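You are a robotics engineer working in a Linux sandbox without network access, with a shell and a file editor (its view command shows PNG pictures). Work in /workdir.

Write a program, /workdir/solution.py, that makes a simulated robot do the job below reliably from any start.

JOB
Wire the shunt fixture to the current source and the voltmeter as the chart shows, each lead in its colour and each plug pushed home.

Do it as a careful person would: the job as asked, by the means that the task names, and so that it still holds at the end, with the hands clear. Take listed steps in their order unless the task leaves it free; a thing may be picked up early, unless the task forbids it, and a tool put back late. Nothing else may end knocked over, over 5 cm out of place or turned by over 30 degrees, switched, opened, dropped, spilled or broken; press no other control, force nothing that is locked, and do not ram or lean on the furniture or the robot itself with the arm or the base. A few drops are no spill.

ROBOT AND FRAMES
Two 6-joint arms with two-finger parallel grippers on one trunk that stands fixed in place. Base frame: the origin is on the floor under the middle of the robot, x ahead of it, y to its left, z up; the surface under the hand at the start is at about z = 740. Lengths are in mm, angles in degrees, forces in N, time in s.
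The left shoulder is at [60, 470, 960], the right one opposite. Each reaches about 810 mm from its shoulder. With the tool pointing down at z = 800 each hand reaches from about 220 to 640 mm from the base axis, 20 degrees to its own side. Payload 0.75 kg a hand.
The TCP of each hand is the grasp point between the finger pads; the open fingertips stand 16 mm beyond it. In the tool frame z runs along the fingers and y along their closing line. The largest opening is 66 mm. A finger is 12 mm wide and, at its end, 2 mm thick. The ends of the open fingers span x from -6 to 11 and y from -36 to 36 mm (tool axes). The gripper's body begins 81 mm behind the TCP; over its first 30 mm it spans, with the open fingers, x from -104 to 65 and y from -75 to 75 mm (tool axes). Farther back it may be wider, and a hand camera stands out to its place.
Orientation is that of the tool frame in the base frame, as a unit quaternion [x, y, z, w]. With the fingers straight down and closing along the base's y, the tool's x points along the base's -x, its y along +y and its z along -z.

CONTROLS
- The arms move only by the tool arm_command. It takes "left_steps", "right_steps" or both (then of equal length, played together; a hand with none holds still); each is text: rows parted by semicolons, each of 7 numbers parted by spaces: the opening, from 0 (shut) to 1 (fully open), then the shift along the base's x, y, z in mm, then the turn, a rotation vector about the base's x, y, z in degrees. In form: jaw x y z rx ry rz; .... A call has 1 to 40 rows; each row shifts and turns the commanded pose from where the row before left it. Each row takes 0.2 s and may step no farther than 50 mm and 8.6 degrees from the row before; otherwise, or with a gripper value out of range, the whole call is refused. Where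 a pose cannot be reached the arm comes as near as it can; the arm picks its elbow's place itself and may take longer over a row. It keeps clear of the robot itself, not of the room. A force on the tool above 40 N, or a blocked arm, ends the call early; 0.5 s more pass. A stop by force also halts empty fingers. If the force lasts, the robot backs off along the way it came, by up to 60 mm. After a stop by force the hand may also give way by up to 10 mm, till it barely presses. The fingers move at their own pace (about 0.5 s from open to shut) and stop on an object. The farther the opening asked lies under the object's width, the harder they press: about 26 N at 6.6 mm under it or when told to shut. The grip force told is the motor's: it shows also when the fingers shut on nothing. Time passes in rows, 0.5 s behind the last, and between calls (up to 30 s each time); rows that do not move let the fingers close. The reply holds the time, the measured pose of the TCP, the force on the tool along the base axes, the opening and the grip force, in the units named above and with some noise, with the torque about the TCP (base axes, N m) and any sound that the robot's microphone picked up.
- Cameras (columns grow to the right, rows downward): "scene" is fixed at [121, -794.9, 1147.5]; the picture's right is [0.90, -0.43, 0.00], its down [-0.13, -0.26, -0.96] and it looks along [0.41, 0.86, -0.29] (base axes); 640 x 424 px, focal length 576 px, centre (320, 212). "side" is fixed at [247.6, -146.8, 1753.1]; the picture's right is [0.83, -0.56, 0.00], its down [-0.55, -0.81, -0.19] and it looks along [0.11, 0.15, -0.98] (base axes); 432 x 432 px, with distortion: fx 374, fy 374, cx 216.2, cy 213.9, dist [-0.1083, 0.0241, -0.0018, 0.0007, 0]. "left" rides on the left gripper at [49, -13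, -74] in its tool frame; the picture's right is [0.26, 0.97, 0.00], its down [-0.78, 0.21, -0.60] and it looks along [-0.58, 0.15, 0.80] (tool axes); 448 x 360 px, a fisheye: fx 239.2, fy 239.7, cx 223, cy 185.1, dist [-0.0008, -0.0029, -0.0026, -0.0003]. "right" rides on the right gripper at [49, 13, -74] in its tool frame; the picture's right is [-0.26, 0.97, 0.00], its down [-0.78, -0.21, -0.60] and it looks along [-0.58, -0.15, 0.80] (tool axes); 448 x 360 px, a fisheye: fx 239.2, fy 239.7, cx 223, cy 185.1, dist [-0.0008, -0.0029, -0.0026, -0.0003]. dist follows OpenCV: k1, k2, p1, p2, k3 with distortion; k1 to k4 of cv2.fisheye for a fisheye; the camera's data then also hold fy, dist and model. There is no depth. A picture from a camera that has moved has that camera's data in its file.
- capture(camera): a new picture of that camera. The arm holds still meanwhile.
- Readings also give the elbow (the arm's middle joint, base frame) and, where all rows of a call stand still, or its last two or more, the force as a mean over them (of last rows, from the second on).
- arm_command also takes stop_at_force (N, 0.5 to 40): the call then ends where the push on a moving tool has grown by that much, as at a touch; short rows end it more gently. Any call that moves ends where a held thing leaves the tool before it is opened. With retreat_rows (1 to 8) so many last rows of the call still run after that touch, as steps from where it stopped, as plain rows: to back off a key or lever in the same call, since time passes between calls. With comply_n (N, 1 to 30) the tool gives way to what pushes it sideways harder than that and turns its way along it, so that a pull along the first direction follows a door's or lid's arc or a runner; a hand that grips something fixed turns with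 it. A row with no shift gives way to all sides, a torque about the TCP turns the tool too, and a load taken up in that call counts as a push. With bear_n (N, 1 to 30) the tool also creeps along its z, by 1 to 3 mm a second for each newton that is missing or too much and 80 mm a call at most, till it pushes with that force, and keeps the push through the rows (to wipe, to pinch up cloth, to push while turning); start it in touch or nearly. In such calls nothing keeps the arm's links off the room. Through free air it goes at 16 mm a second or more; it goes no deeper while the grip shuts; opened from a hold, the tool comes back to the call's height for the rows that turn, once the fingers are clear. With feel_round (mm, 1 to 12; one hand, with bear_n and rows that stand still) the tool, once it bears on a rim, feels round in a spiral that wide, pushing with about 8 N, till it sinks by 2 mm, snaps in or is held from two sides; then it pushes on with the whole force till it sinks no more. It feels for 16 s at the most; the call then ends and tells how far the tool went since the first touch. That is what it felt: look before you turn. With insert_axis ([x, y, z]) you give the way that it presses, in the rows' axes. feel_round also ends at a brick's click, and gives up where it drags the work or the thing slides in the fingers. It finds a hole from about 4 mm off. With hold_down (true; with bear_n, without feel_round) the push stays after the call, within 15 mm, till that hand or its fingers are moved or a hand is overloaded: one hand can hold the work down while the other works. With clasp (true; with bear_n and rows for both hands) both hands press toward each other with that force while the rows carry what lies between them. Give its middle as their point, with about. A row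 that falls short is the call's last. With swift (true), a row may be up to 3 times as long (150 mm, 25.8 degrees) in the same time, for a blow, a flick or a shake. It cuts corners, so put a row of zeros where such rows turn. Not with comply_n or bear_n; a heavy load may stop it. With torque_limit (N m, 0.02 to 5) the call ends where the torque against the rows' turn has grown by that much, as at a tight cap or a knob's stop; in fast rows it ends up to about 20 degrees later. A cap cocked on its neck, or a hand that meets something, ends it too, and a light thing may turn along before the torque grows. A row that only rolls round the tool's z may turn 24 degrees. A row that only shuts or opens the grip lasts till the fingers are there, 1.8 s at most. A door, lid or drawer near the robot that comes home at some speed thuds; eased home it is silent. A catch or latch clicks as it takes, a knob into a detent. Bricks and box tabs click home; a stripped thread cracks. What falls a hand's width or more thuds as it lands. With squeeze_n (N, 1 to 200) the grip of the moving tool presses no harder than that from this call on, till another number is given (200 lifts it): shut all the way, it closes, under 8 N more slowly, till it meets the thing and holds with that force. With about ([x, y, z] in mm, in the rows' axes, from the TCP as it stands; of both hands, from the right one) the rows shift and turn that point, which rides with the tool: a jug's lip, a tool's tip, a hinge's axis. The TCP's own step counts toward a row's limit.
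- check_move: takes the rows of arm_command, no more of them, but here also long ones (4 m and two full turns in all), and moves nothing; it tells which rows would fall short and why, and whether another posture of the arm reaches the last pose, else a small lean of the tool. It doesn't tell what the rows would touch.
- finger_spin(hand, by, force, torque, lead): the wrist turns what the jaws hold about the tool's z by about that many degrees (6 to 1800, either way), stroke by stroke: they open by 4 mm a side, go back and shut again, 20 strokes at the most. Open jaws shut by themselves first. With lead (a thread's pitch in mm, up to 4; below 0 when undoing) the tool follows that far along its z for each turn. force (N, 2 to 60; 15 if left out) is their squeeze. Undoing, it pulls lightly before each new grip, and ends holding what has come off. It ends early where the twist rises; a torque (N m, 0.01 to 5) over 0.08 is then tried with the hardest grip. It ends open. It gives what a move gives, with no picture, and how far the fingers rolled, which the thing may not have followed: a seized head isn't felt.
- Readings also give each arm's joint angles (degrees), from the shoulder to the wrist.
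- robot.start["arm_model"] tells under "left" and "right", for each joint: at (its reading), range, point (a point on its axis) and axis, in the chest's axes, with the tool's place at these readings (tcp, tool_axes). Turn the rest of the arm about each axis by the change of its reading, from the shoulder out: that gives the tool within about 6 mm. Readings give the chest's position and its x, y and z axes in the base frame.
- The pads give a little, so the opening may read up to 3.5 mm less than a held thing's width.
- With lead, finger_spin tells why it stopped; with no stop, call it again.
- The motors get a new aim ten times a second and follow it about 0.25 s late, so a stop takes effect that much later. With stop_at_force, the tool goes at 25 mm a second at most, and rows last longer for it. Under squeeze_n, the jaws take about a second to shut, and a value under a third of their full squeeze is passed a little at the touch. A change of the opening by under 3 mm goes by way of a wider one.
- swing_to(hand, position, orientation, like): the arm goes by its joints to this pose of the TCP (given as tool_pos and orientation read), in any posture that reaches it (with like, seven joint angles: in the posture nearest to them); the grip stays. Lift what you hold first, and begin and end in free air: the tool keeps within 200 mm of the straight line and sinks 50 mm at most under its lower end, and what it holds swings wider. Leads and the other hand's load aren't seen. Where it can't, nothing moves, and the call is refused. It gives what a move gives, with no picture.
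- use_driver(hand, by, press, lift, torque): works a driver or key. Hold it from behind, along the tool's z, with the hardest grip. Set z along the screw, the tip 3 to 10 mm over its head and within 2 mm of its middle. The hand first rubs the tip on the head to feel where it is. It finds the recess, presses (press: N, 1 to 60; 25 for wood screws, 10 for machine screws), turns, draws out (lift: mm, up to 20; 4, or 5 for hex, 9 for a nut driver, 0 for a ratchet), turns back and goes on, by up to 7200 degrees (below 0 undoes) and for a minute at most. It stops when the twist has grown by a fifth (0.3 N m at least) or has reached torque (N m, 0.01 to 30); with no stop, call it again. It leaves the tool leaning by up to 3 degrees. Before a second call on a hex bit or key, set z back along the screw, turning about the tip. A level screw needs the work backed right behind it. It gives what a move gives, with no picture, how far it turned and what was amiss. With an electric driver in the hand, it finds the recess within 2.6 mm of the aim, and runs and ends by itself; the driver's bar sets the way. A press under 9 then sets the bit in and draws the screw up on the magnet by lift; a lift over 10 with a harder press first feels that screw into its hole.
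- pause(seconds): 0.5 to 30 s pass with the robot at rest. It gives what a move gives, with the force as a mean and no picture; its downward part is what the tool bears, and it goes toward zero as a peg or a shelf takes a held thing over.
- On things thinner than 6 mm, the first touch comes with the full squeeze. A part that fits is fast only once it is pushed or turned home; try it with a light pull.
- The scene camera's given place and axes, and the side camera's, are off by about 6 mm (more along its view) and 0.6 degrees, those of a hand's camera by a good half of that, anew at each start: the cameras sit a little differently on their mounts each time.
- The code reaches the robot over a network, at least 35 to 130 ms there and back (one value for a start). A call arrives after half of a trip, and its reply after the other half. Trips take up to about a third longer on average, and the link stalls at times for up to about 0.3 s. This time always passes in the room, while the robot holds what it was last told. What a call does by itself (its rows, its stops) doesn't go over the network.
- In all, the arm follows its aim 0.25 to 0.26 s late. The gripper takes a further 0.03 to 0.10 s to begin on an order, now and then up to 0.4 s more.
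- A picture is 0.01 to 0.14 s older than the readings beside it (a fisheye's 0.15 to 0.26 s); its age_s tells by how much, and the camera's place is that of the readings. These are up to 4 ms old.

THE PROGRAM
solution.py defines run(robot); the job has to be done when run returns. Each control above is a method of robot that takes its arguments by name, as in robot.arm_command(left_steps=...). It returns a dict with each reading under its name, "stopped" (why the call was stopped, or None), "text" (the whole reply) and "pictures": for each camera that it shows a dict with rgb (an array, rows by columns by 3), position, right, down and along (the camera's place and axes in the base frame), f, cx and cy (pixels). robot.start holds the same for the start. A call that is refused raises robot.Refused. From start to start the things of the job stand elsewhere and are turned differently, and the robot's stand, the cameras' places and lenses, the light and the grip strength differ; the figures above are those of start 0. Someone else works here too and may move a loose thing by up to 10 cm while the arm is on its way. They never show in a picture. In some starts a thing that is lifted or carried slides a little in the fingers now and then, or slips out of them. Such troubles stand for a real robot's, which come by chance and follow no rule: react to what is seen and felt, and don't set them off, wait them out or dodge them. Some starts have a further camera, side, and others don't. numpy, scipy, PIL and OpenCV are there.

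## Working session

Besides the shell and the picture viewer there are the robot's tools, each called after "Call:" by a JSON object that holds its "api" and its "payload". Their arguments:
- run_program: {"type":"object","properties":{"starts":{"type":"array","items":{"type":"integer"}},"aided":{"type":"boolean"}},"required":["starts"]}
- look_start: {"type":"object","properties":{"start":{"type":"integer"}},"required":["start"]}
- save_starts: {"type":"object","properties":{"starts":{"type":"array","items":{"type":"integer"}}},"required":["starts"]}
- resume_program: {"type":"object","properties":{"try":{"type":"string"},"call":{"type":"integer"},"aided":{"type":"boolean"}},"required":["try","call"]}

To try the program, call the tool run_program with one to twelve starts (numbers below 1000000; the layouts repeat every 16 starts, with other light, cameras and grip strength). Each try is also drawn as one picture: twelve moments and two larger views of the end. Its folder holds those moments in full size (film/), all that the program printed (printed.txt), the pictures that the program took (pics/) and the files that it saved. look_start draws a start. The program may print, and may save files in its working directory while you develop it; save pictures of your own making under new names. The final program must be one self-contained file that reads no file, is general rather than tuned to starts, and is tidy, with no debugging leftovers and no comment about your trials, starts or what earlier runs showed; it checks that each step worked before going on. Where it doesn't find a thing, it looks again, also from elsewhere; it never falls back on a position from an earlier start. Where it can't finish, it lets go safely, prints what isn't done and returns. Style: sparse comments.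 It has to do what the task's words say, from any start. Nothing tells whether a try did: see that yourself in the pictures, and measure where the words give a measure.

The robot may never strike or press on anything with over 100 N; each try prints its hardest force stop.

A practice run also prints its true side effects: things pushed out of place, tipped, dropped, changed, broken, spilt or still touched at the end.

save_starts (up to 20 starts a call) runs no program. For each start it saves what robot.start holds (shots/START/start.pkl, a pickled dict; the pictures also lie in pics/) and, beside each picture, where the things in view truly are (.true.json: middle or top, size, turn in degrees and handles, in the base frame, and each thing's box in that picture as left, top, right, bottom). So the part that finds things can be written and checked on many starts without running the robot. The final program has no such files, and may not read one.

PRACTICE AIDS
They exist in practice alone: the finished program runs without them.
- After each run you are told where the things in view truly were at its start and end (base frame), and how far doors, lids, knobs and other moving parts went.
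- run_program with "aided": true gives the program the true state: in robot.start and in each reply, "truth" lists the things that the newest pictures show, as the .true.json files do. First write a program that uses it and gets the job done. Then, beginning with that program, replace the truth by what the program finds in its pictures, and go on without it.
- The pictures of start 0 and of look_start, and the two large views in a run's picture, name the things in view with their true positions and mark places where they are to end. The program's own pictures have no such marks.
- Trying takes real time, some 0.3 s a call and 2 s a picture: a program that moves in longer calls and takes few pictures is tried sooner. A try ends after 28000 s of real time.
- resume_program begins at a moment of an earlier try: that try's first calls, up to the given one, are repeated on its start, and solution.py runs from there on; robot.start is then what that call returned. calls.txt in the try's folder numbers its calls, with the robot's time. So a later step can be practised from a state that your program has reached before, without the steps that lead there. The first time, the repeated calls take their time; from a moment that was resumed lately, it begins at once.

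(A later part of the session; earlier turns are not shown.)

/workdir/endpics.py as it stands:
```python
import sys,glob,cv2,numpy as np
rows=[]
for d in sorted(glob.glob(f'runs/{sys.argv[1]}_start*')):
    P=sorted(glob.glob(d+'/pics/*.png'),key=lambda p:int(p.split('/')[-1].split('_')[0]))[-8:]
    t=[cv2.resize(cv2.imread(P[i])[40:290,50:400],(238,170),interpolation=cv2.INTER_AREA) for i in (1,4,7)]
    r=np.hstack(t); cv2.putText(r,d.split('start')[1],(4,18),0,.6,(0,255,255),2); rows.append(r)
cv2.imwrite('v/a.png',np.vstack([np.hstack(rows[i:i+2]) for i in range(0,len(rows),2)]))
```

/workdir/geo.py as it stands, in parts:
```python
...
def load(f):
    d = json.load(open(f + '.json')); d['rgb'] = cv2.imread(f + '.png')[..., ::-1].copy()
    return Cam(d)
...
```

Call:
{"api": "run_program", "payload": {"starts": [7000,7001]}}

```text
start 7000: the program ran to its end; ended at 917 s after 568 calls; force stops 0; side effects: none; picture: runs/035_start7000/film.png
truly, at the start (base frame, mm): red patch lead middle [298.0, -66.0, 743.0]; red banana plug middle [410.0, -30.0, 746.0], turned -83.0 degrees; red banana plug middle [416.0, -77.0, 746.0], turned -84.0 degrees; black patch lead middle [294.0, 213.0, 743.0]; black banana plug middle [410.0, 172.0, 746.0], turned -114.0 degrees; black banana plug middle [377.0, 142.0, 746.0], turned -118.0 degrees; yellow patch lead middle [303.0, -143.0, 743.0]; yellow banana plug middle [421.0, -148.0, 746.0], turned -106.0 degrees; yellow banana plug middle [407.0, -194.0, 746.0], turned -106.0 degrees; blue patch lead middle [328.0, 95.0, 743.0]; blue banana plug middle [443.0, 76.0, 746.0], turned -110.0 degrees; blue banana plug middle [428.0, 30.0, 746.0], turned -113.0 degrees; bench voltmeter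 middle [547.0, -171.0, 787.0], turned -87.0 degrees; brass thumb nut middle [365.0, 287.0, 750.0], turned -90.0 degrees; shunt fixture middle [553.0, -10.0, 797.0], turned -90.0 degrees; current source middle [553.0, 145.0, 787.0], turned -90.0 degrees
truly, at the end (base frame, mm): red patch lead middle [371.0, 72.0, 758.0]; red banana plug middle [484.0, 107.0, 776.0], turned -90.0 degrees; red banana plug middle [484.0, 47.0, 776.0], turned -89.0 degrees; black patch lead middle [384.0, 37.0, 758.0]; black banana plug middle [484.0, 145.0, 776.0], turned -90.0 degrees; black banana plug middle [484.0, -67.0, 776.0], turned -91.0 degrees; yellow patch lead middle [371.0, -61.0, 759.0]; yellow banana plug middle [484.0, 9.0, 776.0], turned -89.0 degrees; yellow banana plug middle [477.0, -136.0, 776.0], turned -88.0 degrees; blue patch lead middle [436.0, -41.0, 771.0]; blue banana plug middle [484.0, -29.0, 775.0], turned -90.0 degrees; blue banana plug middle [478.0, -173.0, 776.0], turned -88.0 degrees; brass thumb nut middle [365.0, 287.0, 750.0], turned -90.0 degrees; steel pillar middle [380.0, 340.0, 752.0], turned -90.0 degrees; brass thumb nut middle [420.0, 287.0, 750.0], turned -90.0 degrees; steel pillar middle [430.0, 340.0, 752.0], turned -90.0 degrees
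Trying again: the red lead is caught on the way
All eight plugs are home.

start 7001: the program ran to its end; ended at 932 s after 565 calls; force stops 0; side effects: none; picture: runs/035_start7001/film.png
truly, at the start (base frame, mm): red patch lead middle [288.0, -112.0, 743.0]; red banana plug middle [396.0, -65.0, 746.0], turned -79.0 degrees; red banana plug middle [406.0, -113.0, 746.0], turned -79.0 degrees; black patch lead middle [250.0, 174.0, 743.0]; black banana plug middle [366.0, 155.0, 746.0], turned -111.0 degrees; black banana plug middle [349.0, 110.0, 746.0], turned -111.0 degrees; yellow patch lead middle [312.0, -228.0, 743.0]; yellow banana plug middle [418.0, -177.0, 746.0], turned -76.0 degrees; yellow banana plug middle [429.0, -224.0, 746.0], turned -76.0 degrees; blue patch lead middle [319.0, 63.0, 743.0]; blue banana plug middle [435.0, 86.0, 746.0], turned -91.0 degrees; blue banana plug middle [434.0, 38.0, 746.0], turned -91.0 degrees; brass thumb nut middle [365.0, 287.0, 750.0], turned -90.0 degrees; current source middle [553.0, 145.0, 787.0], turned -90.0 degrees; brass thumb nut middle [420.0, 287.0, 750.0], turned -90.0 degrees; brass thumb nut middle [475.0, 287.0, 750.0], turned -90.0 degrees
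truly, at the end (base frame, mm): red patch lead middle [375.0, 78.0, 767.0]; red banana plug middle [484.0, 107.0, 776.0], turned -91.0 degrees; red banana plug middle [485.0, 52.0, 776.0], turned -92.0 degrees; black patch lead middle [382.0, 48.0, 762.0]; black banana plug middle [484.0, 145.0, 776.0], turned -90.0 degrees; black banana plug middle [480.0, -62.0, 776.0], turned -93.0 degrees; yellow patch lead middle [375.0, -31.0, 765.0]; yellow banana plug middle [483.0, 14.0, 776.0], turned -93.0 degrees; yellow banana plug middle [488.0, -110.0, 776.0], turned -101.0 degrees; blue patch lead middle [386.0, -40.0, 768.0]; blue banana plug middle [481.0, -24.0, 776.0], turned -92.0 degrees; blue banana plug middle [480.0, -147.0, 776.0], turned -100.0 degrees; brass thumb nut middle [365.0, 287.0, 750.0], turned -90.0 degrees; steel pillar middle [380.0, 340.0, 752.0], turned -90.0 degrees; brass thumb nut middle [420.0, 287.0, 750.0], turned -90.0 degrees; steel pillar middle [430.0, 340.0, 752.0], turned -90.0 degrees
Trying again: the red lead is caught on the way
All eight plugs are home.
```

```bash
cd /workdir; cmp solution.py solution_final_031.py && echo same; python3 - <<'E'
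import json,glob
for s in (8,9):
    seen=set()
    for f in glob.glob(f'shots/{s}/**/*.true.json',recursive=True):
        d=json.load(open(f))
        d=d if isinstance(d,list) else next(v for v in d.values() if isinstance(v,list))
        for t in d:
            if t['name'] in('bench voltmeter','shunt fixture','current source') and t['name'] not in seen:
                seen.add(t['name']); print(s,str(t)[:200])
E
python3 endpics.py 035
```

```text
same
8 {'name': 'current source', 'centre': [553.0, 145.0, 787.0], 'size': [135.0, 110.0, 95.0], 'yaw': -90.0, 'tilt': 0, 'foot_top_z': [740.0, 835.0], 'box': [235, 146, 286, 206]}
9 {'name': 'bench voltmeter', 'centre': [553.0, -165.0, 787.0], 'size': [135.0, 110.0, 95.0], 'yaw': -90.0, 'tilt': 0, 'foot_top_z': [740.0, 835.0], 'box': [169, 194, 203, 229]}
9 {'name': 'current source', 'centre': [553.0, 145.0, 787.0], 'size': [135.0, 110.0, 95.0], 'yaw': -90.0, 'tilt': 0, 'foot_top_z': [740.0, 835.0], 'box': [136, 227, 177, 269]}
```

View /workdir/runs/035_start7001/film.png

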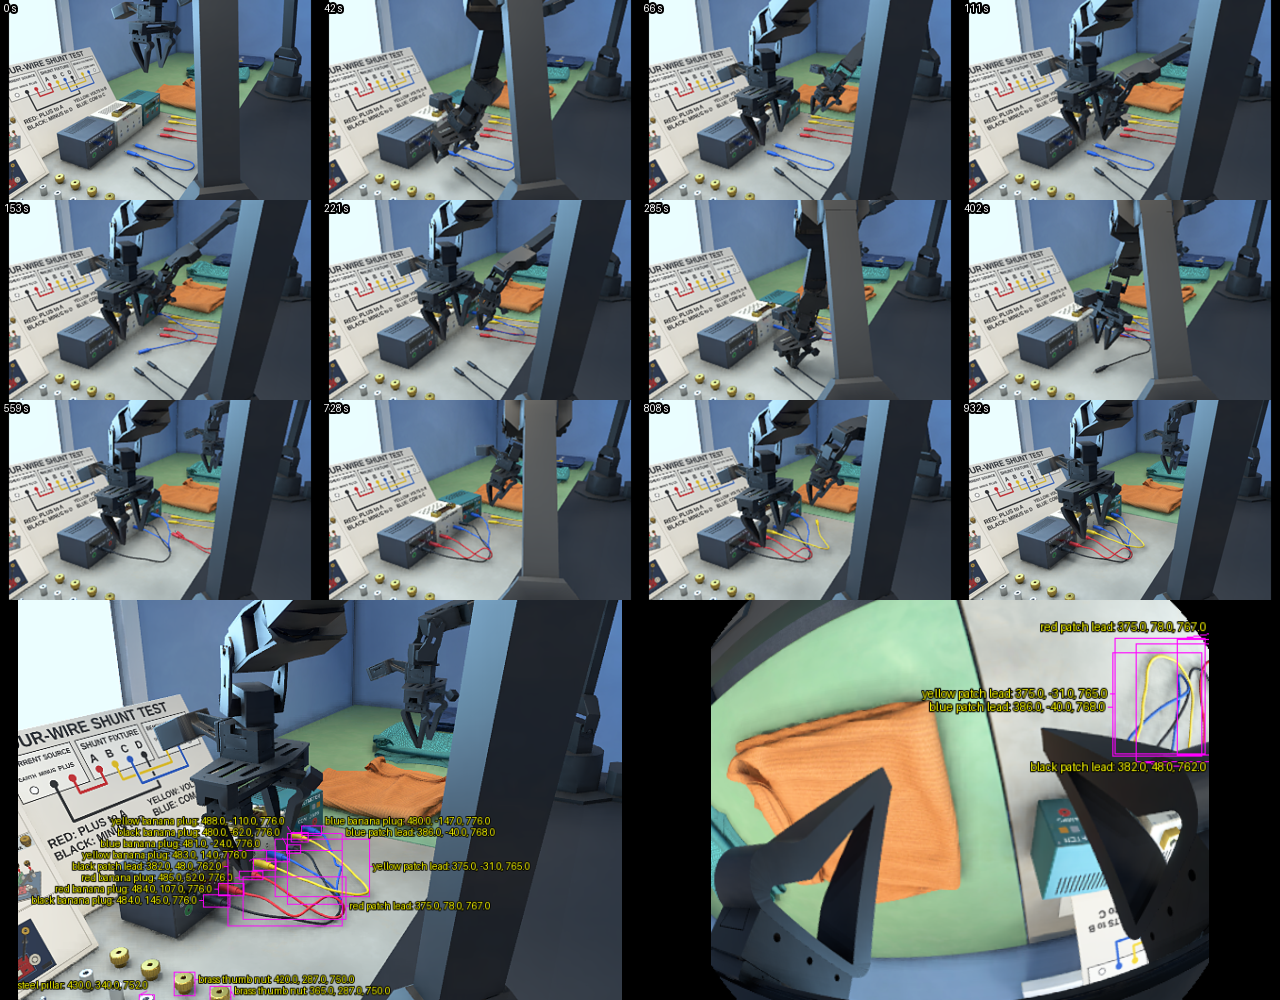

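View /workdir/v/a.png

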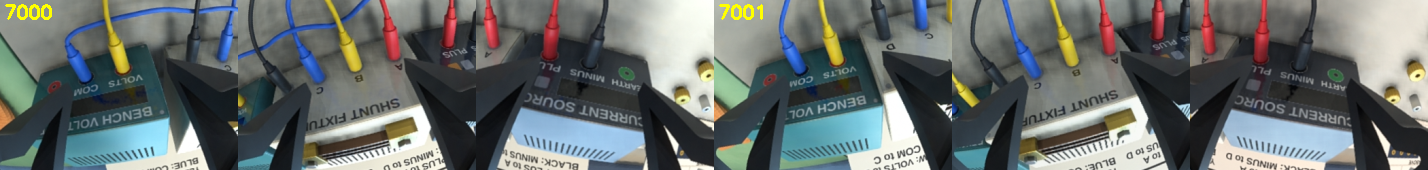

